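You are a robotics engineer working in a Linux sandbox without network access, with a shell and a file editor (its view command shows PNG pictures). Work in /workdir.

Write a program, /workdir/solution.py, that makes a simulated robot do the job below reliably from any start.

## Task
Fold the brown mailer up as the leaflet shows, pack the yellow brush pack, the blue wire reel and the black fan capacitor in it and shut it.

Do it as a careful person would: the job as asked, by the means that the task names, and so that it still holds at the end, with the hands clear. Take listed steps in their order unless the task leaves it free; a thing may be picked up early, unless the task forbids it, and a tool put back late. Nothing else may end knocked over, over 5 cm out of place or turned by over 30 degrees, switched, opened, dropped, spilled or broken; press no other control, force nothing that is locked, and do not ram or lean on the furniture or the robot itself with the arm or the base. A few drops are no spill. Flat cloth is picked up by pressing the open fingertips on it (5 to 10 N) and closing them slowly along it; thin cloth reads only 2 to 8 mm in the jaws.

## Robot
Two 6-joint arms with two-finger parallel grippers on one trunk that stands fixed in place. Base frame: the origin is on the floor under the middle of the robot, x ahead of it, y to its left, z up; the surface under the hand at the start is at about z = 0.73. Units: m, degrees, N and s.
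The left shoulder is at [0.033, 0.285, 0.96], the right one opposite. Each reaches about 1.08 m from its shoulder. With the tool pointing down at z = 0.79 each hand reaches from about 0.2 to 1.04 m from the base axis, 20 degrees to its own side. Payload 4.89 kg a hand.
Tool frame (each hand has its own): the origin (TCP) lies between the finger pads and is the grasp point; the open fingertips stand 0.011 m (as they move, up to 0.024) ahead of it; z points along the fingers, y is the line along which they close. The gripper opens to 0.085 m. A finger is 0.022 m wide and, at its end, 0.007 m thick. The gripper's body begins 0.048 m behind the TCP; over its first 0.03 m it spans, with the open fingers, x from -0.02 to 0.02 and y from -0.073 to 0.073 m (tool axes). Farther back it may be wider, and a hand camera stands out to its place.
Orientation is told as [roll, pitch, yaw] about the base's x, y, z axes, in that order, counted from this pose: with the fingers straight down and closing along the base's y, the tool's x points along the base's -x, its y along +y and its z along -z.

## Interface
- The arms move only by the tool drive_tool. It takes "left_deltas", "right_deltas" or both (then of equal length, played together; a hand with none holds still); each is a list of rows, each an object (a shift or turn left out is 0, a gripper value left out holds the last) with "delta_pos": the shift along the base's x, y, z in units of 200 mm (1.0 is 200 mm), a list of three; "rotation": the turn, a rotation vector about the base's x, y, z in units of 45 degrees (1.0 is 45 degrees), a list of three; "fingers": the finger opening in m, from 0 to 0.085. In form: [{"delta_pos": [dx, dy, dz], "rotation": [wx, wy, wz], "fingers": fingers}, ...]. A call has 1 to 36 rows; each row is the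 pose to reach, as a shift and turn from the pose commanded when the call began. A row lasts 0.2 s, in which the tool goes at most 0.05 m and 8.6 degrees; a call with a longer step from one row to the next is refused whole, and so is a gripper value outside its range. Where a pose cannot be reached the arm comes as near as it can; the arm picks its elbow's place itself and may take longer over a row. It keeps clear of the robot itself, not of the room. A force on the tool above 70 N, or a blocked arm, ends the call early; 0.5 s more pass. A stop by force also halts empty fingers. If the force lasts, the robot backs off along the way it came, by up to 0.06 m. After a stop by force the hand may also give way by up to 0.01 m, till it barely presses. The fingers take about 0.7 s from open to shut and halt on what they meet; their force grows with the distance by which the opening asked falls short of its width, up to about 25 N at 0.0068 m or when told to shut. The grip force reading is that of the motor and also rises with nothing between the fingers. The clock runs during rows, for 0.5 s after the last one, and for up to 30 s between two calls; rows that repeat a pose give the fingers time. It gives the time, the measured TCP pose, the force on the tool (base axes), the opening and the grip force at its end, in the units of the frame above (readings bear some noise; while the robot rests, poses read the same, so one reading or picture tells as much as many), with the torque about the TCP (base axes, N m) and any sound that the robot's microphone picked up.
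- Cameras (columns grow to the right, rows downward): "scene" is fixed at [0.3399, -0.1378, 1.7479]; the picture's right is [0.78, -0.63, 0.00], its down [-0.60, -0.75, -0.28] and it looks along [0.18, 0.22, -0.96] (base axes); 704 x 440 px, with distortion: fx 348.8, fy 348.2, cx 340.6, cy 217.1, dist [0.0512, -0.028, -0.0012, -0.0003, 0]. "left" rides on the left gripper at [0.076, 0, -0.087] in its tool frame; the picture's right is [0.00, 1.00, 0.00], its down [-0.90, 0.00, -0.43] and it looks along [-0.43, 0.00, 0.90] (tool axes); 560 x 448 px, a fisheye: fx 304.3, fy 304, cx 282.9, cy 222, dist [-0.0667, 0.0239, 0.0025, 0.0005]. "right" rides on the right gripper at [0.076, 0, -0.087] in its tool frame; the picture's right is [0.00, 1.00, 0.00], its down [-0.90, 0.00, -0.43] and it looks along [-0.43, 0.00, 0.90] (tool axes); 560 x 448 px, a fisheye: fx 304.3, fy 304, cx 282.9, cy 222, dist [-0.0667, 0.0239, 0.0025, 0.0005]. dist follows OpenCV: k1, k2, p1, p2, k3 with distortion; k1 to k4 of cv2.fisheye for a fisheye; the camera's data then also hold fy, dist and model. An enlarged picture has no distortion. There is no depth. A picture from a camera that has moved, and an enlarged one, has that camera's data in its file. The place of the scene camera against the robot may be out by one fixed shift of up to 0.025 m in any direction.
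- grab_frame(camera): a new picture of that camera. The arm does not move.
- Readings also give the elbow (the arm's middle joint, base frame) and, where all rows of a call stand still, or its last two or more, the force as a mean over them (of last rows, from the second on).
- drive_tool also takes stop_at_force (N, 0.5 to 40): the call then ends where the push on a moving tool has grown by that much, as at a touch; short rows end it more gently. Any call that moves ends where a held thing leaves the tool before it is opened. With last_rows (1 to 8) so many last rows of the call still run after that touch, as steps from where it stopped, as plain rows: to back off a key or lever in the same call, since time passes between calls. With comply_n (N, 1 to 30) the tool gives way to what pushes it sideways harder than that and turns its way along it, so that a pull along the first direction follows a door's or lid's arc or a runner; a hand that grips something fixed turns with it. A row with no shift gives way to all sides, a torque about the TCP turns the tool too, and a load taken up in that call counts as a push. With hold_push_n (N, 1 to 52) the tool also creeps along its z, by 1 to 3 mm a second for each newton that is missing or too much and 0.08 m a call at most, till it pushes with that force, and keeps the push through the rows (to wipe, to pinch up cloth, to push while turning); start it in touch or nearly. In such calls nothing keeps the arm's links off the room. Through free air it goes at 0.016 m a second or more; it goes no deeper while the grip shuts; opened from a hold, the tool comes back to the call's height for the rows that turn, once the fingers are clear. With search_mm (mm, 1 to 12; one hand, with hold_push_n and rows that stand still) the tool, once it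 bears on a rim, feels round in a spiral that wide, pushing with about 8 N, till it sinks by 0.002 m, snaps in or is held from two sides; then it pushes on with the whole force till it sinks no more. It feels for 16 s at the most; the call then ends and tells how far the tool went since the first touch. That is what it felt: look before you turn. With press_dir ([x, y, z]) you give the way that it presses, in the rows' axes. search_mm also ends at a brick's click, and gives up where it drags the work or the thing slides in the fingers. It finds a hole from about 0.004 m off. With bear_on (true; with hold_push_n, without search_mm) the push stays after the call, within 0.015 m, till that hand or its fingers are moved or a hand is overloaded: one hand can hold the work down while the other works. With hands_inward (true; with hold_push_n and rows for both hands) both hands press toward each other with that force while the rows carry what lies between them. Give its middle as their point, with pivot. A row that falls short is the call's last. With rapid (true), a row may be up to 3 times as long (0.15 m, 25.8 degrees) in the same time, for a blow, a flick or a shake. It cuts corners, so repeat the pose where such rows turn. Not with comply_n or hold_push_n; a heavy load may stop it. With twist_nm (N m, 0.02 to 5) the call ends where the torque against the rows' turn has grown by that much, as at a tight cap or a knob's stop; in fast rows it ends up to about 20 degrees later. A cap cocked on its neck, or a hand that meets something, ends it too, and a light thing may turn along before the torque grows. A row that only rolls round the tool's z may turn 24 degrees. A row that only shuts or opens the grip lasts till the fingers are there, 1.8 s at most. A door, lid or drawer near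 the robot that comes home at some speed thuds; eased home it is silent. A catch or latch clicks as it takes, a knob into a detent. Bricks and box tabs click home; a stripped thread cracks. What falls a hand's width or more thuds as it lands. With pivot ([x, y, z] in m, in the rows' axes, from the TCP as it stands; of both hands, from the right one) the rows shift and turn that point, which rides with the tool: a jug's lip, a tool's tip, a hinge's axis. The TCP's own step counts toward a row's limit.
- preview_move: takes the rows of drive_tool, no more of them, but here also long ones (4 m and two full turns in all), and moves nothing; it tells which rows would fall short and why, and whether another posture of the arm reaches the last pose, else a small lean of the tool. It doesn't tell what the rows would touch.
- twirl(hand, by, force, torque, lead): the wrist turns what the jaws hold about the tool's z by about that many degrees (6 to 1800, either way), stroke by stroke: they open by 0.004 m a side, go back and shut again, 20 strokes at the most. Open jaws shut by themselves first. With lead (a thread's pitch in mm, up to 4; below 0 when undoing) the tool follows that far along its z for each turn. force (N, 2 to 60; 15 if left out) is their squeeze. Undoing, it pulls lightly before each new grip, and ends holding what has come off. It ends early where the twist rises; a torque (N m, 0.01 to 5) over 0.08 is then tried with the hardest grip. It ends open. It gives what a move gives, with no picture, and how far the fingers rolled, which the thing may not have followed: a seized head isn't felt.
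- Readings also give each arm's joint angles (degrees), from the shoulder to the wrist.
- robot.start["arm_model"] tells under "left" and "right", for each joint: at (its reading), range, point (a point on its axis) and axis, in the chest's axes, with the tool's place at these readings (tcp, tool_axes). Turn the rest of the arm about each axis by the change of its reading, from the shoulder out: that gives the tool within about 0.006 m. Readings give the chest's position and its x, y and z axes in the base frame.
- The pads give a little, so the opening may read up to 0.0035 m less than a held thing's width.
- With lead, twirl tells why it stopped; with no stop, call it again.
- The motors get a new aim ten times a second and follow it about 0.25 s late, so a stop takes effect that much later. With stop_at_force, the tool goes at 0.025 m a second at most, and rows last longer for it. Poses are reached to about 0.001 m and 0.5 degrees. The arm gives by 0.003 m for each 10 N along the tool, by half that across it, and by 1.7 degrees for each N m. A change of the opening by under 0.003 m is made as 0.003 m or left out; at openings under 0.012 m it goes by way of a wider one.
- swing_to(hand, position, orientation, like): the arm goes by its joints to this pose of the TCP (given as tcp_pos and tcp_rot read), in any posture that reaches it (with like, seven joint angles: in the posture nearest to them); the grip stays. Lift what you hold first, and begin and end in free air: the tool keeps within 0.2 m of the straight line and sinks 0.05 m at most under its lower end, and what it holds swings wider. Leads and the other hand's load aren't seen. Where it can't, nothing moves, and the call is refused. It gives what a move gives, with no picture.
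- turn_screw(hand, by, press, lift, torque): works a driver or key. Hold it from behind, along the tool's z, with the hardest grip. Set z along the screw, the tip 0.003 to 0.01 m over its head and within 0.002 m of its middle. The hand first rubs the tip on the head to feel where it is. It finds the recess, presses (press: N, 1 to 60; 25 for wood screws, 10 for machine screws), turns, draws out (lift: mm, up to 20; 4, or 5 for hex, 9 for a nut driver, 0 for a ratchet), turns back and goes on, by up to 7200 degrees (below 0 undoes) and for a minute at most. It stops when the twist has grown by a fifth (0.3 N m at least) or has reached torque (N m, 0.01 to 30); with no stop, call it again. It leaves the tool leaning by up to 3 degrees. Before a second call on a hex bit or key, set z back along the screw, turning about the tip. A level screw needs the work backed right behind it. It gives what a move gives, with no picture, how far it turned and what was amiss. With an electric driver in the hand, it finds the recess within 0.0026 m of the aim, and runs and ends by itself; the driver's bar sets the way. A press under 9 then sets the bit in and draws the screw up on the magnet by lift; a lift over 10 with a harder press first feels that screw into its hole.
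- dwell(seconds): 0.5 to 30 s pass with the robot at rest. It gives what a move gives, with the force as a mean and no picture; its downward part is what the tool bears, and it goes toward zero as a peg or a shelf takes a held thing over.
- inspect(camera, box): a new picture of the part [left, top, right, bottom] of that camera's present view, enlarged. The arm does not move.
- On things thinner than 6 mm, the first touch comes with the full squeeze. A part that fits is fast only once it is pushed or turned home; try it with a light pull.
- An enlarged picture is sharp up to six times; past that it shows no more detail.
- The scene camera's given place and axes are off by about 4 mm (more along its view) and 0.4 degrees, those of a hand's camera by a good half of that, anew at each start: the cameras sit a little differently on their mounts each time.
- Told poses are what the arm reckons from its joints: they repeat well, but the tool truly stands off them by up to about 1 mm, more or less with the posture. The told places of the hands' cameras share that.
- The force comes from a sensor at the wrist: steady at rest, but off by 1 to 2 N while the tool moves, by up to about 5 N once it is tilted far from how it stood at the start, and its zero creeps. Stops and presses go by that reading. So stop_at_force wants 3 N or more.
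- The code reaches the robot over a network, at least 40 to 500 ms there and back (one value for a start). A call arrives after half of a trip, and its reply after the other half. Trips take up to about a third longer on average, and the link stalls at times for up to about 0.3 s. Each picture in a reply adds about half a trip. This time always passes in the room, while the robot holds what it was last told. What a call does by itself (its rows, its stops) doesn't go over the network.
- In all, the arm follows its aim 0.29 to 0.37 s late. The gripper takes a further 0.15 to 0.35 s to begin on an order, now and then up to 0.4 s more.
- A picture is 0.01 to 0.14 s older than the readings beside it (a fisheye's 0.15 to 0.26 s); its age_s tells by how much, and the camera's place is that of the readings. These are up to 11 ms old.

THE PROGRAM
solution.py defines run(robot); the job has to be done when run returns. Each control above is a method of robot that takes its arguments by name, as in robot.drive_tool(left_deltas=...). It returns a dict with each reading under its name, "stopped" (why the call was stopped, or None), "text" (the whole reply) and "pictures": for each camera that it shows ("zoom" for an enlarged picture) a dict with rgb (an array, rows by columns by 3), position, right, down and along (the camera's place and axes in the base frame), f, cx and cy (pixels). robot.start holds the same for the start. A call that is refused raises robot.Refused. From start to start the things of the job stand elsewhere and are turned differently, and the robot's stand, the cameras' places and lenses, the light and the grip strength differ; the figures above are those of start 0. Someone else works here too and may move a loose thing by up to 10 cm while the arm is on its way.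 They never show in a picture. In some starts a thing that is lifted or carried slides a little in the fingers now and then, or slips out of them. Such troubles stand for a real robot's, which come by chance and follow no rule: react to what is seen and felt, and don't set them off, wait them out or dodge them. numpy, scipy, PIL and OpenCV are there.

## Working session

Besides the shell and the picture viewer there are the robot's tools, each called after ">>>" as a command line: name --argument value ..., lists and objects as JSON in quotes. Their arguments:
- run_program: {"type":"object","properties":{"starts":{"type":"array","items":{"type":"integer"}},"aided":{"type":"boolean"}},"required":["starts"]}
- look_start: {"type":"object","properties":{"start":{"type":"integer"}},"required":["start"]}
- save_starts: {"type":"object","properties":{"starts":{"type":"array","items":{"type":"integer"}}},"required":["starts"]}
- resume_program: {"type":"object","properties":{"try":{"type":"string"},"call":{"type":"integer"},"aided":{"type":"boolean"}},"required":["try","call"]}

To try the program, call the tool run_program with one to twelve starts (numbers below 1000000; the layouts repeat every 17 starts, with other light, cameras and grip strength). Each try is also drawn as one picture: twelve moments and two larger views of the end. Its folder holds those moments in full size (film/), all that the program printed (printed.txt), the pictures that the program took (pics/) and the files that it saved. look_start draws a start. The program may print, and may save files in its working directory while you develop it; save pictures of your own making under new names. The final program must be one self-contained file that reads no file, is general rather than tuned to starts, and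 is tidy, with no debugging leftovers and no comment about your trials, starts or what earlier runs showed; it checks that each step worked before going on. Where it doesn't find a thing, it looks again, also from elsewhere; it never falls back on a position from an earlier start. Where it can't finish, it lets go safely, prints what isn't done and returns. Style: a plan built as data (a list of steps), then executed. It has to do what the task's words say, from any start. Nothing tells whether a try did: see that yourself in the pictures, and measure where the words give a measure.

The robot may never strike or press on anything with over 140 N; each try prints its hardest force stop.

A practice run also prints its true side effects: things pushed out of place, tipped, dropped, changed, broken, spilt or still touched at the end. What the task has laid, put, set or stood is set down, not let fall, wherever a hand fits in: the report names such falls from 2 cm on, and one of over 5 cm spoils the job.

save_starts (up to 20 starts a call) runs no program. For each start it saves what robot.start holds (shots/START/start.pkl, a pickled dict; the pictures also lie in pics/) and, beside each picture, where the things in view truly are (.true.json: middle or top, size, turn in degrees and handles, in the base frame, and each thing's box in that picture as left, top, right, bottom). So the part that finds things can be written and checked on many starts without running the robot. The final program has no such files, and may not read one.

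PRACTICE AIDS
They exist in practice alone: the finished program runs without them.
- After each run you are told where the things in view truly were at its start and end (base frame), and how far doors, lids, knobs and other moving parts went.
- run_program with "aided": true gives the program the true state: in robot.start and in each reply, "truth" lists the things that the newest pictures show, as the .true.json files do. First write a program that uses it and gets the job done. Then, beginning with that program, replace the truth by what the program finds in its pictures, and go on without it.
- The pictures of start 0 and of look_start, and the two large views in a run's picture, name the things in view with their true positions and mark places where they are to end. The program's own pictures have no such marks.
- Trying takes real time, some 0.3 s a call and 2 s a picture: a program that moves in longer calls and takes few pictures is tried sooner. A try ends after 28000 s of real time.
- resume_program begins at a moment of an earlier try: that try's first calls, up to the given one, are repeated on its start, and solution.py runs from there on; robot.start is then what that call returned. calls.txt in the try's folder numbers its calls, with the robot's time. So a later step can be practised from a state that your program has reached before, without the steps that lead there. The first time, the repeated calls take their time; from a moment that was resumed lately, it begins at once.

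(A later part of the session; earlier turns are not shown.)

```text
truly, parts that move: brown mailer left inner wall turns from 90 (shut) to 0 (open) degrees: 0 at the start, 0 to 109 on the way, 84.5 at the end; brown mailer left wall top turns from 90 (shut) to 0 (open) degrees: 0 at the start, -0.4 to 99.1 on the way, 94.9 at the end; brown mailer left back ear turns from 90 (shut) to 0 (open) degrees: 0 at the start, -3.6 to 152.3 on the way, 89.6 at the end; brown mailer left outer wall turns from 90 (shut) to 0 (open) degrees: 0 at the start, -0.1 to 90.5 on the way, 89.6 at the end; brown mailer right inner wall turns from 90 (shut) to 0 (open) degrees: 0 at the start, 0 to 99.7 on the way, 86.1 at the end; brown mailer left lid wing turns from 90 (shut) to 0 (open) degrees: 0 at the start, 0 to 171.5 on the way, 101.3 at the end; brown mailer right back ear turns from 90 (shut) to 0 (open) degrees: 0 at the start, -1.1 to 151.8 on the way, 89.6 at the end; brown mailer right lid wing turns from 90 (shut) to 0 (open) degrees: 0 at the start, 0 to 166.3 on the way, 97.7 at the end
roll down the left inner wall: the inner wall does not come down
roll down the left inner wall: the left outer wall rests at 63 degrees
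fold the right wing: the right wing rests at 1 degrees
fold the tuck: the tuck rests at -7 degrees
fold the tuck: the tuck rests at -5 degrees
fold the tuck: the tuck rests at -6 degrees
Not done: fold the tuck; shut the lid

start 124: the program ran to its end; ended at 762 s after 325 calls; force stops 0; side effects: none; picture: runs/039_start124/film.png
truly, at the start (base frame, m): brown mailer middle [0.611, -0.004, 0.731], turned -76.0 degrees; yellow brush pack middle [0.665, -0.382, 0.738], turned -13.0 degrees; brown mailer inside top [0.615, -0.003, 0.733], turned -76.0 degrees; blue wire reel middle [0.771, -0.325, 0.738], turned 22.0 degrees; black fan capacitor middle [0.721, 0.313, 0.738], turned 35.0 degrees; brown mailer right inner wall middle [0.664, -0.216, 0.731], turned to 0.0 degrees (shut 90.0, open 0.0); brown mailer right wall top middle [0.655, -0.178, 0.731], turned to 0.0 degrees (shut 90.0, open 0.0); brown mailer left inner wall middle [0.558, 0.209, 0.731], turned to 0.0 degrees (shut 90.0, open 0.0); brown mailer left wall top middle [0.568, 0.171, 0.731], turned to 0.0 degrees (shut 90.0, open 0.0); brown mailer left back ear middle [0.676, 0.146, 0.731], turned to 0.0 degrees (shut 90.0, open 0.0); brown mailer right outer wall middle [0.645, -0.139, 0.731], turned to 0.0 degrees (shut 90.0, open 0.0); brown mailer left outer wall middle [0.577, 0.132, 0.731], turned to 0.0 degrees (shut 90.0, open 0.0); brown mailer right front ear middle [0.546, -0.153, 0.731], turned to -0.0 degrees (shut 90.0, open 0.0); brown mailer right back ear middle [0.739, -0.104, 0.731], turned to 0.0 degrees (shut 90.0, open 0.0); brown mailer left lid wing middle [0.776, 0.161, 0.731], turned to 0.0 degrees (shut 90.0, open 0.0); brown mailer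 left front ear middle [0.484, 0.097, 0.731], turned to -0.0 degrees (shut 90.0, open 0.0)
truly, at the end (base frame, m): brown mailer right wall top middle [0.612, -0.105, 0.805], turned to 90.0 degrees (shut 90.0, open 0.0); brown mailer left wall top middle [0.611, 0.095, 0.804], turned to 91.7 degrees (shut 90.0, open 0.0); brown mailer lid middle [0.612, -0.005, 0.803], turned to 90.6 degrees (shut 90.0, open 0.0); brown mailer right lid wing middle [0.613, -0.095, 0.775], turned to 94.2 degrees (shut 90.0, open 0.0); brown mailer left lid wing middle [0.612, 0.084, 0.775], turned to 95.6 degrees (shut 90.0, open 0.0); brown mailer right outer wall middle [0.612, -0.109, 0.768], turned to 89.6 degrees (shut 90.0, open 0.0); brown mailer left outer wall middle [0.611, 0.098, 0.768], turned to 89.6 degrees (shut 90.0, open 0.0); brown mailer right inner wall middle [0.612, -0.102, 0.769], turned to 89.4 degrees (shut 90.0, open 0.0); brown mailer left inner wall middle [0.611, 0.091, 0.768], turned to 87.7 degrees (shut 90.0, open 0.0); brown mailer front wall middle [0.547, -0.005, 0.768], turned to 89.3 degrees (shut 90.0, open 0.0); brown mailer back wall middle [0.675, -0.005, 0.768], turned to 91.0 degrees (shut 90.0, open 0.0)
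truly, parts that move: brown mailer right inner wall turns from 90 (shut) to 0 (open) degrees: 0 at the start, 0 to 110 on the way, 89.4 at the end; brown mailer right wall top turns from 90 (shut) to 0 (open) degrees: 0 at the start, 0 to 99.2 on the way, 90 at the end; brown mailer left inner wall turns from 90 (shut) to 0 (open) degrees: 0 at the start, 0 to 109.2 on the way, 87.7 at the end; brown mailer left wall top turns from 90 (shut) to 0 (open) degrees: 0 at the start, -0.4 to 99.5 on the way, 91.7 at the end; brown mailer left back ear turns from 90 (shut) to 0 (open) degrees: 0 at the start, -3.7 to 154.6 on the way, 89.6 at the end; brown mailer right outer wall turns from 90 (shut) to 0 (open) degrees: 0 at the start, -0.3 to 90.4 on the way, 89.6 at the end; brown mailer left outer wall turns from 90 (shut) to 0 (open) degrees: 0 at the start, -0.1 to 90.4 on the way, 89.6 at the end; brown mailer right front ear turns from 90 (shut) to 0 (open) degrees: -0 at the start, -25.1 to 155.6 on the way, 89.6 at the end
Done.

start 125: the program ran to its end; ended at 706 s after 307 calls; force stops 0; side effects: none; picture: runs/039_start125/film.png
truly, at the start (base frame, m): brown mailer middle [0.591, 0.105, 0.731], turned -119.0 degrees; yellow brush pack middle [0.562, -0.237, 0.738], turned 37.0 degrees; brown mailer inside top [0.594, 0.103, 0.733], turned -119.0 degrees; blue wire reel middle [0.723, -0.173, 0.738], turned -67.0 degrees; black fan capacitor middle [0.645, 0.458, 0.738], turned -44.0 degrees; brown mailer left front ear middle [0.566, 0.266, 0.731], turned to -0.0 degrees (shut 90.0, open 0.0); brown mailer left wall top middle [0.677, 0.263, 0.731], turned to 0.0 degrees (shut 90.0, open 0.0); brown mailer left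 inner wall middle [0.696, 0.297, 0.731], turned to 0.0 degrees (shut 90.0, open 0.0); brown mailer left outer wall middle [0.658, 0.228, 0.731], turned to 0.0 degrees (shut 90.0, open 0.0); brown mailer front wall middle [0.503, 0.153, 0.731], turned to 0.0 degrees (shut 90.0, open 0.0); brown mailer right lid wing middle [0.709, -0.096, 0.731], turned to 0.0 degrees (shut 90.0, open 0.0); brown mailer right back ear middle [0.616, -0.056, 0.731], turned to 0.0 degrees (shut 90.0, open 0.0); brown mailer right inner wall middle [0.485, -0.087, 0.731], turned to 0.0 degrees (shut 90.0, open 0.0); brown mailer left back ear middle [0.74, 0.17, 0.731], turned to 0.0 degrees (shut 90.0, open 0.0); brown mailer right wall top middle [0.504, -0.053, 0.731], turned to 0.0 degrees (shut 90.0, open 0.0); brown mailer right outer wall middle [0.523, -0.018, 0.731], turned to 0.0 degrees (shut 90.0, open 0.0)
truly, at the end (base frame, m): brown mailer middle [0.572, 0.081, 0.731], turned -91.0 degrees; brown mailer right wall top middle [0.57, -0.019, 0.804], turned to 94.2 degrees (shut 90.0, open 0.0); brown mailer left wall top middle [0.573, 0.182, 0.804], turned to 91.8 degrees (shut 90.0, open 0.0); brown mailer lid middle [0.572, 0.081, 0.803], turned to 89.9 degrees (shut 90.0, open 0.0); brown mailer right lid wing middle [0.571, -0.008, 0.776], turned to 95.9 degrees (shut 90.0, open 0.0); brown mailer left lid wing middle [0.573, 0.171, 0.776], turned to 95.3 degrees (shut 90.0, open 0.0); brown mailer right outer wall middle [0.57, -0.022, 0.768], turned to 89.7 degrees (shut 90.0, open 0.0); brown mailer right inner wall middle [0.57, -0.015, 0.768], turned to 85.2 degrees (shut 90.0, open 0.0); brown mailer left outer wall middle [0.573, 0.185, 0.768], turned to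 89.6 degrees (shut 90.0, open 0.0); brown mailer left inner wall middle [0.573, 0.178, 0.768], turned to 87.6 degrees (shut 90.0, open 0.0); brown mailer tuck flap middle [0.51, 0.082, 0.769], turned to 89.8 degrees (shut 90.0, open 0.0); brown mailer front wall middle [0.507, 0.082, 0.768], turned to 89.3 degrees (shut 90.0, open 0.0)
truly, parts that move: brown mailer left front ear turns from 90 (shut) to 0 (open) degrees: -0 at the start, -27.9 to 152.2 on the way, 89.6 at the end; brown mailer left wall top turns from 90 (shut) to 0 (open) degrees: 0 at the start, -0.5 to 99.6 on the way, 91.8 at the end; brown mailer left inner wall turns from 90 (shut) to 0 (open) degrees: 0 at the start, 0 to 108.2 on the way, 87.6 at the end; brown mailer left outer wall turns from 90 (shut) to 0 (open) degrees: 0 at the start, 0 to 90.4 on the way, 89.6 at the end; brown mailer front wall turns from 90 (shut) to 0 (open) degrees: 0 at the start, -5 to 147.1 on the way, 89.3 at the end; brown mailer right lid wing turns from 90 (shut) to 0 (open) degrees: 0 at the start, 0 to 163.4 on the way, 95.9 at the end; brown mailer right back ear turns from 90 (shut) to 0 (open) degrees: 0 at the start, -1.1 to 156.4 on the way, 89.6 at the end; brown mailer right inner wall turns from 90 (shut) to 0 (open) degrees: 0 at the start, 0 to 108.9 on the way, 85.2 at the end
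Done.

start 126: the program ran to its end; ended at 454 s after 201 calls; force stops 3, the hardest at 90 N; side effects: none; picture: runs/039_start126/film.png
truly, at the start (base frame, m): brown mailer middle [0.696, -0.085, 0.731], turned -98.0 degrees; yellow brush pack middle [0.592, -0.429, 0.738], turned 155.0 degrees; brown mailer inside top [0.7, -0.086, 0.733], turned -98.0 degrees; blue wire reel middle [0.739, -0.439, 0.738], turned 167.0 degrees; black fan capacitor middle [0.641, 0.248, 0.738], turned -19.0 degrees; brown mailer right inner wall middle [0.666, -0.302, 0.731], turned to 0.0 degrees (shut 90.0, open 0.0); brown mailer right wall top middle [0.672, -0.264, 0.731], turned to 0.0 degrees (shut 90.0, open 0.0); brown mailer right outer wall middle [0.677, -0.224, 0.731], turned to 0.0 degrees (shut 90.0, open 0.0); brown mailer left front ear middle [0.616, 0.056, 0.731], turned to -0.0 degrees (shut 90.0, open 0.0); brown mailer right back ear middle [0.777, -0.227, 0.731], turned to 0.0 degrees (shut 90.0, open 0.0); brown mailer left wall top middle [0.721, 0.093, 0.731], turned to 0.0 degrees (shut 90.0, open 0.0); brown mailer right front ear middle [0.58, -0.199, 0.731], turned to -0.0 degrees (shut 90.0, open 0.0); brown mailer left inner wall middle [0.726, 0.132, 0.731], turned to 0.0 degrees (shut 90.0, open 0.0); brown mailer left outer wall middle [0.715, 0.053, 0.731], turned to 0.0 degrees (shut 90.0, open 0.0); brown mailer right lid wing middle [0.878, -0.231, 0.731], turned to 0.0 degrees (shut 90.0, open 0.0); brown mailer front wall middle [0.597, -0.072, 0.731], turned to 0.0 degrees (shut 90.0, open 0.0)
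truly, at the end (base frame, m): brown mailer middle [0.531, -0.031, 0.731], turned -91.0 degrees; yellow brush pack middle [0.592, -0.429, 0.738], turned 155.0 degrees; brown mailer inside top [0.535, -0.031, 0.733], turned -91.0 degrees; blue wire reel middle [0.739, -0.439, 0.738], turned 167.0 degrees; black fan capacitor middle [0.641, 0.248, 0.738], turned -19.0 degrees; brown mailer tuck flap middle [0.632, -0.033, 0.958], turned to 0.4 degrees (shut 90.0, open 0.0); brown mailer left lid wing middle [0.607, 0.087, 0.867], turned to 14.2 degrees (shut 90.0, open 0.0); brown mailer right lid wing middle [0.609, -0.152, 0.866], turned to 0.8 degrees (shut 90.0, open 0.0); brown mailer left inner wall middle [0.534, 0.158, 0.81], turned to 1.3 degrees (shut 90.0, open 0.0); brown mailer right wall top middle [0.529, -0.131, 0.805], turned to 88.3 degrees (shut 90.0, open 0.0); brown mailer lid middle [0.611, -0.032, 0.865], turned to -10.6 degrees (shut 90.0, open 0.0); brown mailer left wall top middle [0.534, 0.13, 0.782], turned to 1.5 degrees (shut 90.0, open 0.0); brown mailer left front ear middle [0.497, 0.07, 0.768], turned to 90.2 degrees (shut 90.0, open 0.0); brown mailer right inner wall middle [0.529, -0.127, 0.769], turned to 91.1 degrees (shut 90.0, open 0.0); brown mailer right outer wall middle [0.529, -0.134, 0.768], turned to 89.6 degrees (shut 90.0, open 0.0); brown mailer front wall middle [0.466, -0.029, 0.768], turned to 88.2 degrees (shut 90.0, open 0.0)
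truly, parts that move: brown mailer right inner wall turns from 90 (shut) to 0 (open) degrees: 0 at the start, 0 to 108.8 on the way, 91.1 at the end; brown mailer right wall top turns from 90 (shut) to 0 (open) degrees: 0 at the start, 0 to 99.7 on the way, 88.3 at the end; brown mailer right outer wall turns from 90 (shut) to 0 (open) degrees: 0 at the start, -0.8 to 90.4 on the way, 89.6 at the end; brown mailer left front ear turns from 90 (shut) to 0 (open) degrees: -0 at the start, -27.3 to 154.5 on the way, 90.2 at the end; brown mailer right back ear turns from 90 (shut) to 0 (open) degrees: 0 at the start, -1.1 to 153.8 on the way, 89.6 at the end; brown mailer left wall top turns from 90 (shut) to 0 (open) degrees: 0 at the start, -6.9 to 7.6 on the way, 1.5 at the end; brown mailer right front ear turns from 90 (shut) to 0 (open) degrees: -0 at the start, -27.3 to 155.2 on the way, 89.6 at the end; brown mailer left inner wall turns from 90 (shut) to 0 (open) degrees: 0 at the start, -4.8 to 6.5 on the way, 1.3 at the end
roll down the left inner wall: a move did not reach its end (stopped in row 20 (left hand): the force on the tool passed its limit at 87 N (the readings are from after the stop); the commanded pose is now the measured one)
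roll down the left inner wall: the left outer wall rests at 45 degrees
roll down the left inner wall: a move did not reach its end (stopped in row 20 (left hand): the force on the tool passed its limit at 90 N (the readings are from after the stop); the commanded pose is now the measured one)
roll down the left inner wall: the left outer wall rests at 43 degrees
roll down the left inner wall: a move did not reach its end (stopped in row 20 (left hand): the force on the tool passed its limit at 73 N (the readings are from after the stop); the commanded pose is now the measured one)
roll down the left inner wall: the left outer wall rests at 47 degrees
Not done: roll down the left inner wall; slide the box back from the table's edge; pack the yellow brush pack; pack the blue wire reel; pack the black fan capacitor; fold the right wing; fold the left wing; fold the tuck; shut the lid

start 127: the program ran to its end; ended at 553 s after 226 calls; force stops 1, the hardest at 70 N; side effects: none; picture: runs/039_start127/film.png
truly, at the start (base frame, m): brown mailer middle [0.588, 0.027, 0.731], turned -49.0 degrees; yellow brush pack middle [0.529, -0.339, 0.738], turned 105.0 degrees; brown mailer inside top [0.591, 0.03, 0.733], turned -49.0 degrees; blue wire reel middle [0.651, -0.346, 0.738], turned -121.0 degrees; black fan capacitor middle [0.563, 0.289, 0.738], turned 34.0 degrees; brown mailer left lid wing middle [0.66, 0.249, 0.731], turned to 0.0 degrees (shut 90.0, open 0.0); brown mailer lid middle [0.738, 0.159, 0.731], turned to 0.0 degrees (shut 90.0, open 0.0); brown mailer left back ear middle [0.578, 0.19, 0.731], turned to 0.0 degrees (shut 90.0, open 0.0); brown mailer tuck flap middle [0.81, 0.222, 0.731], turned to -0.0 degrees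 (shut 90.0, open 0.0); brown mailer back wall middle [0.664, 0.094, 0.731], turned to -0.0 degrees (shut 90.0, open 0.0); brown mailer right front ear middle [0.599, -0.135, 0.731], turned to -0.0 degrees (shut 90.0, open 0.0); brown mailer left outer wall middle [0.496, 0.133, 0.731], turned to 0.0 degrees (shut 90.0, open 0.0); brown mailer left wall top middle [0.47, 0.163, 0.731], turned to 0.0 degrees (shut 90.0, open 0.0); brown mailer right inner wall middle [0.733, -0.137, 0.731], turned to 0.0 degrees (shut 90.0, open 0.0); brown mailer left inner wall middle [0.444, 0.192, 0.731], turned to 0.0 degrees (shut 90.0, open 0.0); brown mailer right lid wing middle [0.817, 0.069, 0.731], turned to 0.0 degrees (shut 90.0, open 0.0)
truly, at the end (base frame, m): brown mailer middle [0.507, 0.0, 0.731], turned -83.0 degrees; yellow brush pack middle [0.529, -0.339, 0.738], turned 105.0 degrees; brown mailer inside top [0.511, 0.0, 0.733], turned -83.0 degrees; blue wire reel middle [0.651, -0.346, 0.738], turned -121.0 degrees; black fan capacitor middle [0.563, 0.289, 0.738], turned 34.0 degrees; brown mailer tuck flap middle [0.61, 0.013, 0.959], turned to 1.0 degrees (shut 90.0, open 0.0); brown mailer left lid wing middle [0.581, 0.13, 0.865], turned to 0.0 degrees (shut 90.0, open 0.0); brown mailer right inner wall middle [0.522, -0.116, 0.809], turned to 73.2 degrees (shut 90.0, open 0.0); brown mailer right lid wing middle [0.611, -0.108, 0.865], turned to 0.8 degrees (shut 90.0, open 0.0); brown mailer left inner wall middle [0.483, 0.196, 0.799], turned to 1.0 degrees (shut 90.0, open 0.0); brown mailer lid middle [0.596, 0.011, 0.864], turned to 4.1 degrees (shut 90.0, open 0.0); brown mailer right wall top middle [0.526, -0.148, 0.792], turned to 33.2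 degrees (shut 90.0, open 0.0); brown mailer left front ear middle [0.452, 0.094, 0.772], turned to 89.1 degrees (shut 90.0, open 0.0); brown mailer right front ear middle [0.477, -0.106, 0.772], turned to 86.7 degrees (shut 90.0, open 0.0); brown mailer left wall top middle [0.486, 0.165, 0.775], turned to 1.0 degrees (shut 90.0, open 0.0); brown mailer front wall middle [0.436, -0.009, 0.767], turned to 77.5 degrees (shut 90.0, open 0.0)
truly, parts that move: brown mailer left lid wing turns from 90 (shut) to 0 (open) degrees: 0 at the start, 0 to 0 on the way, 0 at the end; brown mailer lid turns from 90 (shut) to 0 (open) degrees: 0 at the start, 0 to 16.8 on the way, 4.1 at the end; brown mailer left back ear turns from 90 (shut) to 0 (open) degrees: 0 at the start, -3.8 to 154 on the way, 82.8 at the end; brown mailer tuck flap turns from 90 (shut) to 0 (open) degrees: -0 at the start, -0 to 1.4 on the way, 1 at the end; brown mailer back wall turns from 90 (shut) to 0 (open) degrees: -0 at the start, -1 to 86.8 on the way, 77.2 at the end; brown mailer right front ear turns from 90 (shut) to 0 (open) degrees: -0 at the start, -10.8 to 152.4 on the way, 86.7 at the end; brown mailer left outer wall turns from 90 (shut) to 0 (open) degrees: 0 at the start, -0.1 to 90.3 on the way, 35.6 at the end; brown mailer left wall top turns from 90 (shut) to 0 (open) degrees: 0 at the start, -0.4 to 6.9 on the way, 1 at the end
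raise the front wall: a move did not reach its end (stopped in row 21 (left hand): the force on the tool passed its limit at 70 N (the readings are from after the stop); the commanded pose is now the measured one)
roll down the right inner wall: the right outer wall rests at 49 degrees
roll down the right inner wall: the right outer wall rests at 49 degrees
roll down the right inner wall: the right outer wall rests at 49 degrees
Not done: roll down the right inner wall; roll down the left inner wall; slide the box back from the table's edge; pack the yellow brush pack; pack the blue wire reel; pack the black fan capacitor; fold the right wing; fold the left wing; fold the tuck; shut the lid

start 134: the program ran to its end; ended at 750 s after 338 calls; force stops 0; side effects: none; picture: runs/039_start134/film.png
truly, at the start (base frame, m): brown mailer middle [0.581, 0.077, 0.731], turned -31.0 degrees; yellow brush pack middle [0.492, -0.347, 0.738], turned -32.0 degrees; brown mailer inside top [0.583, 0.08, 0.733], turned -31.0 degrees; blue wire reel middle [0.628, -0.331, 0.738], turned -161.0 degrees; black fan capacitor middle [0.505, 0.389, 0.738], turned 48.0 degrees; brown mailer left back ear middle [0.521, 0.228, 0.731], turned to 0.0 degrees (shut 90.0, open 0.0); brown mailer left outer wall middle [0.46, 0.149, 0.731], turned to 0.0 degrees (shut 90.0, open 0.0); brown mailer back wall middle [0.632, 0.163, 0.731], turned to -0.0 degrees (shut 90.0, open 0.0); brown mailer left wall top middle [0.426, 0.169, 0.731], turned to 0.0 degrees (shut 90.0, open 0.0); brown mailer left inner wall middle [0.393, 0.189, 0.731], turned to 0.0 degrees (shut 90.0, open 0.0); brown mailer left lid wing middle [0.581, 0.31, 0.731], turned to 0.0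 degrees (shut 90.0, open 0.0); brown mailer left front ear middle [0.419, 0.058, 0.731], turned to -0.0 degrees (shut 90.0, open 0.0); brown mailer lid middle [0.683, 0.248, 0.731], turned to 0.0 degrees (shut 90.0, open 0.0); brown mailer front wall middle [0.529, -0.009, 0.731], turned to 0.0 degrees (shut 90.0, open 0.0); brown mailer right back ear middle [0.742, 0.096, 0.731], turned to 0.0 degrees (shut 90.0, open 0.0); brown mailer right outer wall middle [0.701, 0.005, 0.731], turned to 0.0 degrees (shut 90.0, open 0.0)
truly, at the end (base frame, m): brown mailer middle [0.501, 0.0, 0.731], turned -91.0 degrees; brown mailer right wall top middle [0.499, -0.1, 0.804], turned to 93.9 degrees (shut 90.0, open 0.0); brown mailer left wall top middle [0.502, 0.1, 0.804], turned to 92.5 degrees (shut 90.0, open 0.0); brown mailer lid middle [0.501, 0.0, 0.803], turned to 90.6 degrees (shut 90.0, open 0.0); brown mailer right lid wing middle [0.5, -0.089, 0.775], turned to 96.0 degrees (shut 90.0, open 0.0); brown mailer left lid wing middle [0.503, 0.089, 0.775], turned to 96.3 degrees (shut 90.0, open 0.0); brown mailer right outer wall middle [0.499, -0.104, 0.768], turned to 89.6 degrees (shut 90.0, open 0.0); brown mailer left outer wall middle [0.502, 0.103, 0.768], turned to 89.6 degrees (shut 90.0, open 0.0); brown mailer left inner wall middle [0.502, 0.096, 0.768], turned to 87.0 degrees (shut 90.0, open 0.0); brown mailer right inner wall middle [0.499, -0.096, 0.768], turned to 85.5 degrees (shut 90.0, open 0.0); brown mailer front wall middle [0.436, 0.001, 0.768], turned to 89.3 degrees (shut 90.0, open 0.0)
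truly, parts that move: brown mailer left back ear turns from 90 (shut) to 0 (open) degrees: 0 at the start, -3.8 to 154.5 on the way, 89.6 at the end; brown mailer left outer wall turns from 90 (shut) to 0 (open) degrees: 0 at the start, -0.1 to 90.4 on the way, 89.6 at the end; brown mailer back wall turns from 90 (shut) to 0 (open) degrees: -0 at the start, -1 to 91 on the way, 91 at the end; brown mailer left wall top turns from 90 (shut) to 0 (open) degrees: 0 at the start, -0.4 to 99.8 on the way, 92.5 at the end; brown mailer left inner wall turns from 90 (shut) to 0 (open) degrees: 0 at the start, 0 to 108.5 on the way, 87 at the end; brown mailer left lid wing turns from 90 (shut) to 0 (open) degrees: 0 at the start, -0.4 to 164.5 on the way, 96.3 at the end; brown mailer left front ear turns from 90 (shut) to 0 (open) degrees: -0 at the start, -27.9 to 155.7 on the way, 89.6 at the end; brown mailer lid turns from 90 (shut) to 0 (open) degrees: 0 at the start, -6 to 90.6 on the way, 90.6 at the end
Done.
```

```bash
cd /workdir; ls; wc -l src/*.py solution.py; cat mk.sh; cat /tmp/ed.py
```

```text
__pycache__
ex
geom.py
lib.py
m1.png
m2.png
mk.sh
old
pics
rep
runs
see
shots
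show_truth.py
solution.py
src
start0
table.py
vis.py
   246 src/a_motion.py
   125 src/b_model.py
   353 src/b_sight.py
   585 src/c_job.py
    71 src/d_plan.py
    86 src/dev.py
    23 src/dev_true.py
  1469 solution.py
  2958 total
#!/bin/bash
# ./mk.sh true|dev|final [extra files]
cd /workdir; m=$1; shift
case $m in
 true) cat src/a_motion.py src/b_model.py src/dev_true.py src/c_job.py src/d_plan.py src/dev.py "$@" > solution.py;;
 dev) cat src/a_motion.py src/b_model.py src/b_sight.py src/c_job.py src/d_plan.py src/dev.py "$@" > solution.py;;
 final) cat src/a_motion.py src/b_model.py src/b_sight.py src/c_job.py src/d_plan.py | grep -v '^\s*log(' > solution.py;;
esac
python3 -m py_compile solution.py
def sub(path,a,b):
    s=open(path).read(); assert s.count(a)==1,(path,a[:60],s.count(a)); open(path,'w').write(s.replace(a,b))
def between(path,a,b,new):
    s=open(path).read(); i=s.index(a); j=s.index(b,i); open(path,'w').write(s[:i]+new+s[j:])
A,M,S,J,P=('/workdir/src/'+n+'.py' for n in ('a_motion','b_model','b_sight','c_job','d_plan'))
```

```bash
cd /workdir; cat src/a_motion.py src/b_model.py
```

```text
import itertools
import re
from collections import namedtuple

import cv2
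import numpy as np
from scipy.spatial.transform import Rotation

# Lengths are in mm and angles in degrees, except in what is sent to or read from the robot.
# Mailer frame: origin on the table under the middle of the base panel, u to the right along the
# long side, v toward the lid, z up.

LEFT, RIGHT = -1, 1
HAND = {LEFT: 'left', RIGHT: 'right'}
FACING = -90.0              # the yaw of the mailer's frame when its front wall faces the robot
LOST = 'held thing left'
UP = np.array([0.0, 0.0, 1.0])


class Trouble(Exception):
    """A step did not come out as it should."""


def sin(a):
    return np.sin(np.radians(a))


def cos(a):
    return np.cos(np.radians(a))


def vec(*x):
    return np.array(x, float)


def unit(x):
    return np.asarray(x, float) / np.linalg.norm(x)


def turn(rotation_vector):
    return Rotation.from_rotvec(np.radians(rotation_vector)).as_matrix()


def turn_between(a, b):
    return np.degrees(Rotation.from_matrix(b @ a.T).as_rotvec())


def nearest_turn(yaw):
    """The same yaw, within half a turn of that of a mailer which faces the robot."""
    return (yaw - FACING + 180) % 360 - 180 + FACING


def ramp(x, xs, ys):
    return float(np.interp(x, xs, ys))


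def span(a, b, step):
    """From a to b, both included, in even steps no longer than step."""
    return np.linspace(a, b, int(np.ceil(abs(b - a) / step)) + 1)


# ---------------------------------------------------------------------------------------------
# Tool poses and arm motion
# ---------------------------------------------------------------------------------------------

Pose = namedtuple('Pose', 'p R w')          # TCP, tool axes as columns, finger opening
TOOL_DOWN_BASE = np.diag([-1.0, 1.0, -1.0])
TOOL_DOWN = turn([0, 0, 90]) @ TOOL_DOWN_BASE
PAD_HALF_WIDTH, PAD_THICKNESS = 11.0, 6.0


def tip_ahead(opening):
    """How far the fingertips stand ahead of the TCP."""
    return np.sqrt(57.0 ** 2 - (opening / 2 - 5.15) ** 2) - 32.0


def tool(at, yaw=0.0, lean=(0.0, 0.0), w=0.0, part=(0.0, 0.0, 0.0)):
    """The pose that puts a part of the fingers (tool axes, from between their tips) at a point.

    At yaw 0 the fingers close along u and the camera is on the front side; lean tilts the
    hand's body toward u and v."""
    R = turn([-lean[1], lean[0], 0]) @ turn([0, 0, yaw]) @ TOOL_DOWN
    return Pose(np.asarray(at, float) - R @ (np.asarray(part, float) + tip_ahead(w) * UP), R, w)


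def touching(at, out, yaw, lean):
    """Shut fingers whose tip just touches, at a point, a face with the outward normal given."""
    facing = np.clip(5 * tool(at, yaw, lean).R.T @ out, -1, 1)
    return tool(at, yaw, lean, 0, -facing * vec(PAD_HALF_WIDTH, PAD_THICKNESS, 0))


def one_finger(at, lean, w=85.0):
    """An open hand that leans toward u, with the inner face of its lower fingertip at a point."""
    return tool(at, 0, (lean, 0), w, (0, -w / 2, 0))


def fingertips(pose):
    return pose.p + tip_ahead(pose.w) * pose.R[:, 2]


def shifted(pose, by):
    return pose._replace(p=pose.p + np.asarray(by, float))


def mirrored(pose, side):
    """A pose written for the right of the mailer, as it is on the given side."""
    if side == RIGHT:
        return pose
    flip = np.diag([-1.0, 1.0, 1.0])
    return Pose(flip @ pose.p, flip @ pose.R @ np.diag([1.0, -1.0, 1.0]), pose.w)


class Frame:
    """A level frame on the table."""

    def __init__(self, x, y, z, yaw):
        self.origin, self.yaw, self.R = vec(x, y, z), yaw, turn([0, 0, yaw])

    def to_base(self, points):
        return np.asarray(points, float) @ self.R.T + self.origin

    def from_base(self, points):
        return (np.asarray(points, float) - self.origin) @ self.R

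    def place(self, pose):
        return Pose(self.to_base(pose.p), self.R @ pose.R, pose.w)

    def moved(self, dx=0.0, dy=0.0, dz=0.0, turned=0.0):
        return Frame(*(self.origin + vec(dx, dy, dz)), self.yaw + turned)


class Arms:
    """Drives both hands through poses given in the base frame."""

    def __init__(self, robot):
        self.robot, self.reply = robot, robot.start
        self.aim = {side: self.pose(side) for side in HAND}
        self.heard, self.carrying = '', False

    def reading(self, side, name):
        return np.asarray(self.reply[f'{HAND[side]}_{name}'], float)

    def opening(self, side):
        return 1000 * float(self.reading(side, 'gripper_width'))

    def pose(self, side):
        R = Rotation.from_euler('xyz', self.reading(side, 'tcp_rot'), degrees=True).as_matrix()
        opening = float(np.clip(self.opening(side), 0, 85))
        return Pose(1000 * self.reading(side, 'tcp_pos'), R @ TOOL_DOWN_BASE, opening)

    def force(self, side):
        return self.reading(side, 'contact_force')

    def _rows(self, start, poses, step, swing):
        rows = []
        for goal in poses:
            rotation = turn_between(start.R, goal.R)
            n = max(1, int(np.ceil(max(np.linalg.norm(goal.p - start.p) / step,
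                                       np.linalg.norm(rotation) / swing) - 1e-6)))
            rows += [Pose(start.p + (goal.p - start.p) * k / n, turn(rotation * k / n) @ start.R,
                          start.w + (goal.w - start.w) * k / n) for k in range(1, n + 1)]
            start = goal
        return rows

    def move(self, paths, step=45.0, swing=8.4, **options):
        """Plays {side: [pose, ...]}, at most step mm and swing degrees a row.

        Gives why the robot stopped or fell short, or None."""
        rows = {side: self._rows(self.aim[side], poses, step, swing) for side, poses in paths.items()}
        count = max(map(len, rows.values()))
        rows = {side: (r + r[-1:] * count)[:count] for side, r in rows.items()}
        for first in range(0, count, 36):
            batch = {side: r[first:first + 36] for side, r in rows.items()}
            deltas = {f'{HAND[side]}_deltas': [
                {'delta_pos': ((pose.p - self.aim[side].p) / 200).tolist(),
                 'rotation': (turn_between(self.aim[side].R, pose.R) / 45).tolist(),
                 'fingers': float(np.clip(pose.w, 0, 85)) / 1000} for pose in poses]
                for side, poses in batch.items()}
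            self.reply = self.robot.drive_tool(**deltas, **options)
            text, stopped = self.reply['text'], self.reply['stopped']
            self.heard += text
            short = [side for side in batch if f'{HAND[side]} hand out of reach' in text]
            self.aim.update({side: poses[-1] for side, poses in batch.items()})
            meant = dict(self.aim)
            for side in HAND if stopped else short:
                self.aim[side] = self.pose(side)._replace(w=meant[side].w)
            if stopped and LOST in stopped and not self.carrying:
                done = first + int(re.search(r'row (\d+)', stopped).group(1))
                rest = {side: rows[side][min(done, count - 1):] if side in rows else [meant[side]] for side in HAND}
                return self.move(rest, step, swing, **options)
            if stopped:
                return stopped
            if any(np.linalg.norm(self.aim[side].p - meant[side].p) > 10 for side in short):
                return 'the pose is out of reach'
        return None

    def play(self, paths, **options):
        stopped = self.move(paths, **options)
        if stopped:
            raise Trouble(f'a move did not reach its end ({stopped})')

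    def grip(self, side, opening):
        """Sets the fingers; gives the opening that they came to."""
        self.move({side: [self.aim[side]._replace(w=opening)] * 2})
        return self.opening(side)

    def wait(self, seconds):
        self.reply = self.robot.dwell(seconds=seconds)
        self.heard += self.reply['text']

    def press(self, side, force, gap, rest=None, stiffness=3.2):
        """Closes a gap below the fingers and leans on what is there; gives how far the aim sank."""
        rest = self.force(side) if rest is None else rest
        sunk, limit = 0.0, gap + force / stiffness + 8
        for attempt in range(9):
            felt = (self.force(side) - rest)[2]
            if abs(felt - force) < max(1.2, 0.12 * force) or (felt < force and sunk >= limit):
                break
            advance = (force - felt) / stiffness + (gap if attempt == 0 else 1.0 if felt < 0.5 else 0.0)
            advance = min(advance, limit - sunk)
            self.play({side: [shifted(self.aim[side], -advance * UP)] * 2}, step=8)
            sunk += advance
        if (self.force(side) - rest)[2] < force / 2:
            raise Trouble(f'the {HAND[side]} hand found nothing to press on')
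        return sunk

    def bear_down(self, side, force, gap):
        """Presses down, and eases off any sideways push that comes with it."""
        rest = self.force(side)
        self.press(side, force, gap)
        for _ in range(3):
            sideways = (self.force(side) - rest) * vec(1, 1, 0)
            if np.linalg.norm(sideways) < 1.5:
                break
            self.play({side: [shifted(self.aim[side], sideways / 3.5)] * 2})

    def lower(self, side, depth, force=6.0):
        """Sinks slowly till the hand bears on something; gives the depth that was left."""
        rest, goal = self.force(side), shifted(self.aim[side], -depth * UP)
        for _ in range(4):
            stopped = self.move({side: [goal]}, step=3, stop_at_force=force)
            if stopped and LOST in stopped:
                raise Trouble('the thing slipped out of the fingers')
            if not stopped or (self.force(side) - rest)[2] > force / 3:
                break
        return self.pose(side).p[2] - goal.p[2]


# ---------------------------------------------------------------------------------------------
# The mailer and the things to be packed
# ---------------------------------------------------------------------------------------------

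CARD = 3.0
Panel = namedtuple('Panel', 'parent crease hinge axis outline')
Item = namedtuple('Item', 'name colour width length height round set_down push')
PACK = Item('yellow brush pack', 'yellow', 40.0, 70.0, 16.0, False, (-26, 8), -36)
REEL = Item('blue wire reel', 'blue', 52.0, 52.0, 17.0, True, (27, -17), 29)
CAPACITOR = Item('black fan capacitor', 'black', 38.0, 46.0, 17.0, False, (3, 21), 0)
ITEMS = PACK, REEL, CAPACITOR
BOX_BOUNDS = (vec(-105, -66, 0), vec(105, 66, 77)), (vec(-157, 46, 0), vec(157, 72, 270))


def rectangle(u0, u1, v0, v1):
    return [(u0, v0), (u1, v0), (u1, v1), (u0, v1)]


def cut_blank():
    """The panels as they lie flat; a positive turn about a hinge's axis folds the panel inward."""
    notch = [(11 * cos(a), -137.1 + 11 * sin(a)) for a in range(0, 181, 45)]
    ear = [(100.8, 135.2), (135, 132.6), (160.2, 119), (160.2, 71), (156.5, 67.4), (100.8, 67.4)]
    wing = [(93.3, 140), (104, 142), (114, 146), (126, 155), (140, 169), (156.3, 192), (156.3, 233), (93.3, 255)]
    tuck = [(87.8, 261.4), (87.8, 308), (85, 318.5), (77.3, 326.2), (66.8, 329)]
    inner = [(183, 61.7), (254.5, 58.6), (254.5, 46), (257.7, 46), (257.7, 22), (254.5, 22)]
    panels = {}

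    def add(name, parent, hinge, axis, outline, flip=(1, 1), crease=None):
        flat = np.column_stack([np.array(outline, float) * flip, np.full(len(outline), CARD / 2)])
        panels[name] = Panel(parent, crease or name, vec(*hinge, CARD / 2), vec(*axis, 0), flat)

    add('base', None, (0, 0), (0, 0), rectangle(-103.3, 103.3, -64, 64))
    add('front wall', 'base', (0, -64), (-1, 0), [(-100.8, -137.1), (-100.8, -64), (100.8, -64), (100.8, -137.1)] + notch)
    add('back wall', 'base', (0, 64), (1, 0), rectangle(-100.8, 100.8, 64, 137.1))
    add('lid', 'back wall', (0, 137.1), (1, 0), rectangle(-93.3, 93.3, 137.1, 261.4))
    add('tuck', 'lid', (0, 261.4), (1, 0), tuck + [(-u, v) for u, v in reversed(tuck)])
    for s, side in HAND.items():
        add(f'{side} front ear', 'front wall', (s * 99.8, 0), (0, -s), ear, (s, -1))
        add(f'{side} back ear', 'back wall', (s * 99.8, 0), (0, -s), ear, (s, 1))
        add(f'{side} wing', 'lid', (s * 92.2, 0), (0, -s), wing, (s, 1))
        add(f'{side} outer wall', 'base', (s * 103.3, 0), (0, -s), rectangle(103.3, 176.4, -65.5, 65.5), (s, 1))
        add(f'{side} wall top', f'{side} outer wall', (s * 176.4, 0), (0, -s), rectangle(176.4, 183, -61.7, 61.7), (s, 1),
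            crease=f'{side} inner wall')
        add(f'{side} inner wall', f'{side} wall top', (s * 183, 0), (0, -s), inner + [(u, -v) for u, v in reversed(inner)], (s, 1))
    return panels


PANELS = cut_blank()
CREASES = [name for name, panel in PANELS.items() if panel.parent and panel.crease == name]
PANEL_BOUNDS = [np.array([f(panel.outline[:, :2], axis=0) for panel in PANELS.values()]) for f in (np.min, np.max)]
CHART_CORNER = vec(-262, -142)


def chart_blank():
    """A map of the flat blank, a cell to the mm: the number of the panel there, or -1."""
    chart = np.full((476, 525), -1, np.int32)
    for number, panel in enumerate(PANELS.values()):
        cv2.fillPoly(chart, [np.int32(16 * (panel.outline[:, :2] - CHART_CORNER))], number, shift=4)
    return chart


def dot_rims():
    """Points along all panels' rims: the panel's number, the point, the way out of the panel."""
    dots = []
    for number, panel in enumerate(PANELS.values()):
        corners, following = panel.outline, np.roll(panel.outline, -1, axis=0)
        sense = np.sign(np.cross(corners, following)[:, 2].sum())
        for a, b in zip(corners, following):
            count = int(np.linalg.norm(b - a) / 5.5)
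            dots += [(number, a + (b - a) * (k + 0.5) / count, sense * np.cross(unit(b - a), UP)) for k in range(count)]
    return [np.array(column) for column in zip(*dots)]


def dot_faces():
    """Points spread over all panels: the panel's number, the point."""
    v, u = np.mgrid[6:CHART.shape[0]:13, 5:CHART.shape[1]:13].reshape(2, -1)
    points = np.column_stack([np.column_stack([u, v]) + CHART_CORNER, np.full(len(u), CARD / 2)])
    return CHART[v, u][CHART[v, u] >= 0], points[CHART[v, u] >= 0]


CHART = chart_blank()
RIM_PANEL, RIM_POINT, RIM_OUT = dot_rims()
FACE_PANEL, FACE_POINT = dot_faces()


class Mailer:
    """The mailer in the room: its frame, and the angles that its creases are folded to."""

    def __init__(self, frame, folds):
        self.frame, self.folds = frame, folds
        places = {None: (frame.R, frame.origin)}
        hinges = turn([panel.axis * folds.get(panel.crease, 0.0) for panel in PANELS.values()])
        for (name, panel), R in zip(PANELS.items(), hinges):
            parent_R, parent_t = places[panel.parent]
            places[name] = parent_R @ R, parent_t + parent_R @ (panel.hinge - R @ panel.hinge)
        self.R, self.t = (np.array([places[name][k] for name in PANELS]) for k in (0, 1))

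    def place(self, panels, points):
        """Where points of the flat blank are, given the numbers of their panels."""
        return np.einsum('nij,nj->ni', self.R[panels], points) + self.t[panels]

    def hit(self, eye, rays):
        """For each ray, the number of the first panel that it meets, or -1."""
        eyes, ways = np.einsum('pi,pij->pj', eye - self.t, self.R), rays @ self.R
        depth = (CARD / 2 - eyes[:, 2:]) / (ways[..., 2] + 1e-9)
        cells = eyes[:, None, :2] + depth[..., None] * ways[..., :2] - CHART_CORNER + 0.5
        u, v = np.moveaxis(np.clip(cells, 0, vec(*CHART.shape[::-1]) - 1).astype(int), -1, 0)
        depth[(CHART[v, u] != np.arange(len(PANELS))[:, None]) | (depth <= 0)] = np.inf
        return np.where(np.isinf(depth.min(axis=0)), -1, depth.argmin(axis=0))


def blank_distance(points):
    """How far points of the mailer's frame lie from the flat blank, or a little less."""
    points = np.asarray(points)[:, None, :2]
    return np.linalg.norm(points - np.clip(points, *PANEL_BOUNDS), axis=2).min(axis=1)


def outline_of(item, margin=0.0):
    """Points round an item's top face in its own frame, a margin outside of its rim."""
    ways = np.array([(cos(a), sin(a)) for a in range(0, 360, 10)])
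    if not item.round:
        ways /= np.abs(ways).max(axis=1, keepdims=True)
    return np.column_stack([ways * (vec(item.width, item.length) / 2 + margin), np.full(len(ways), item.height)])
```

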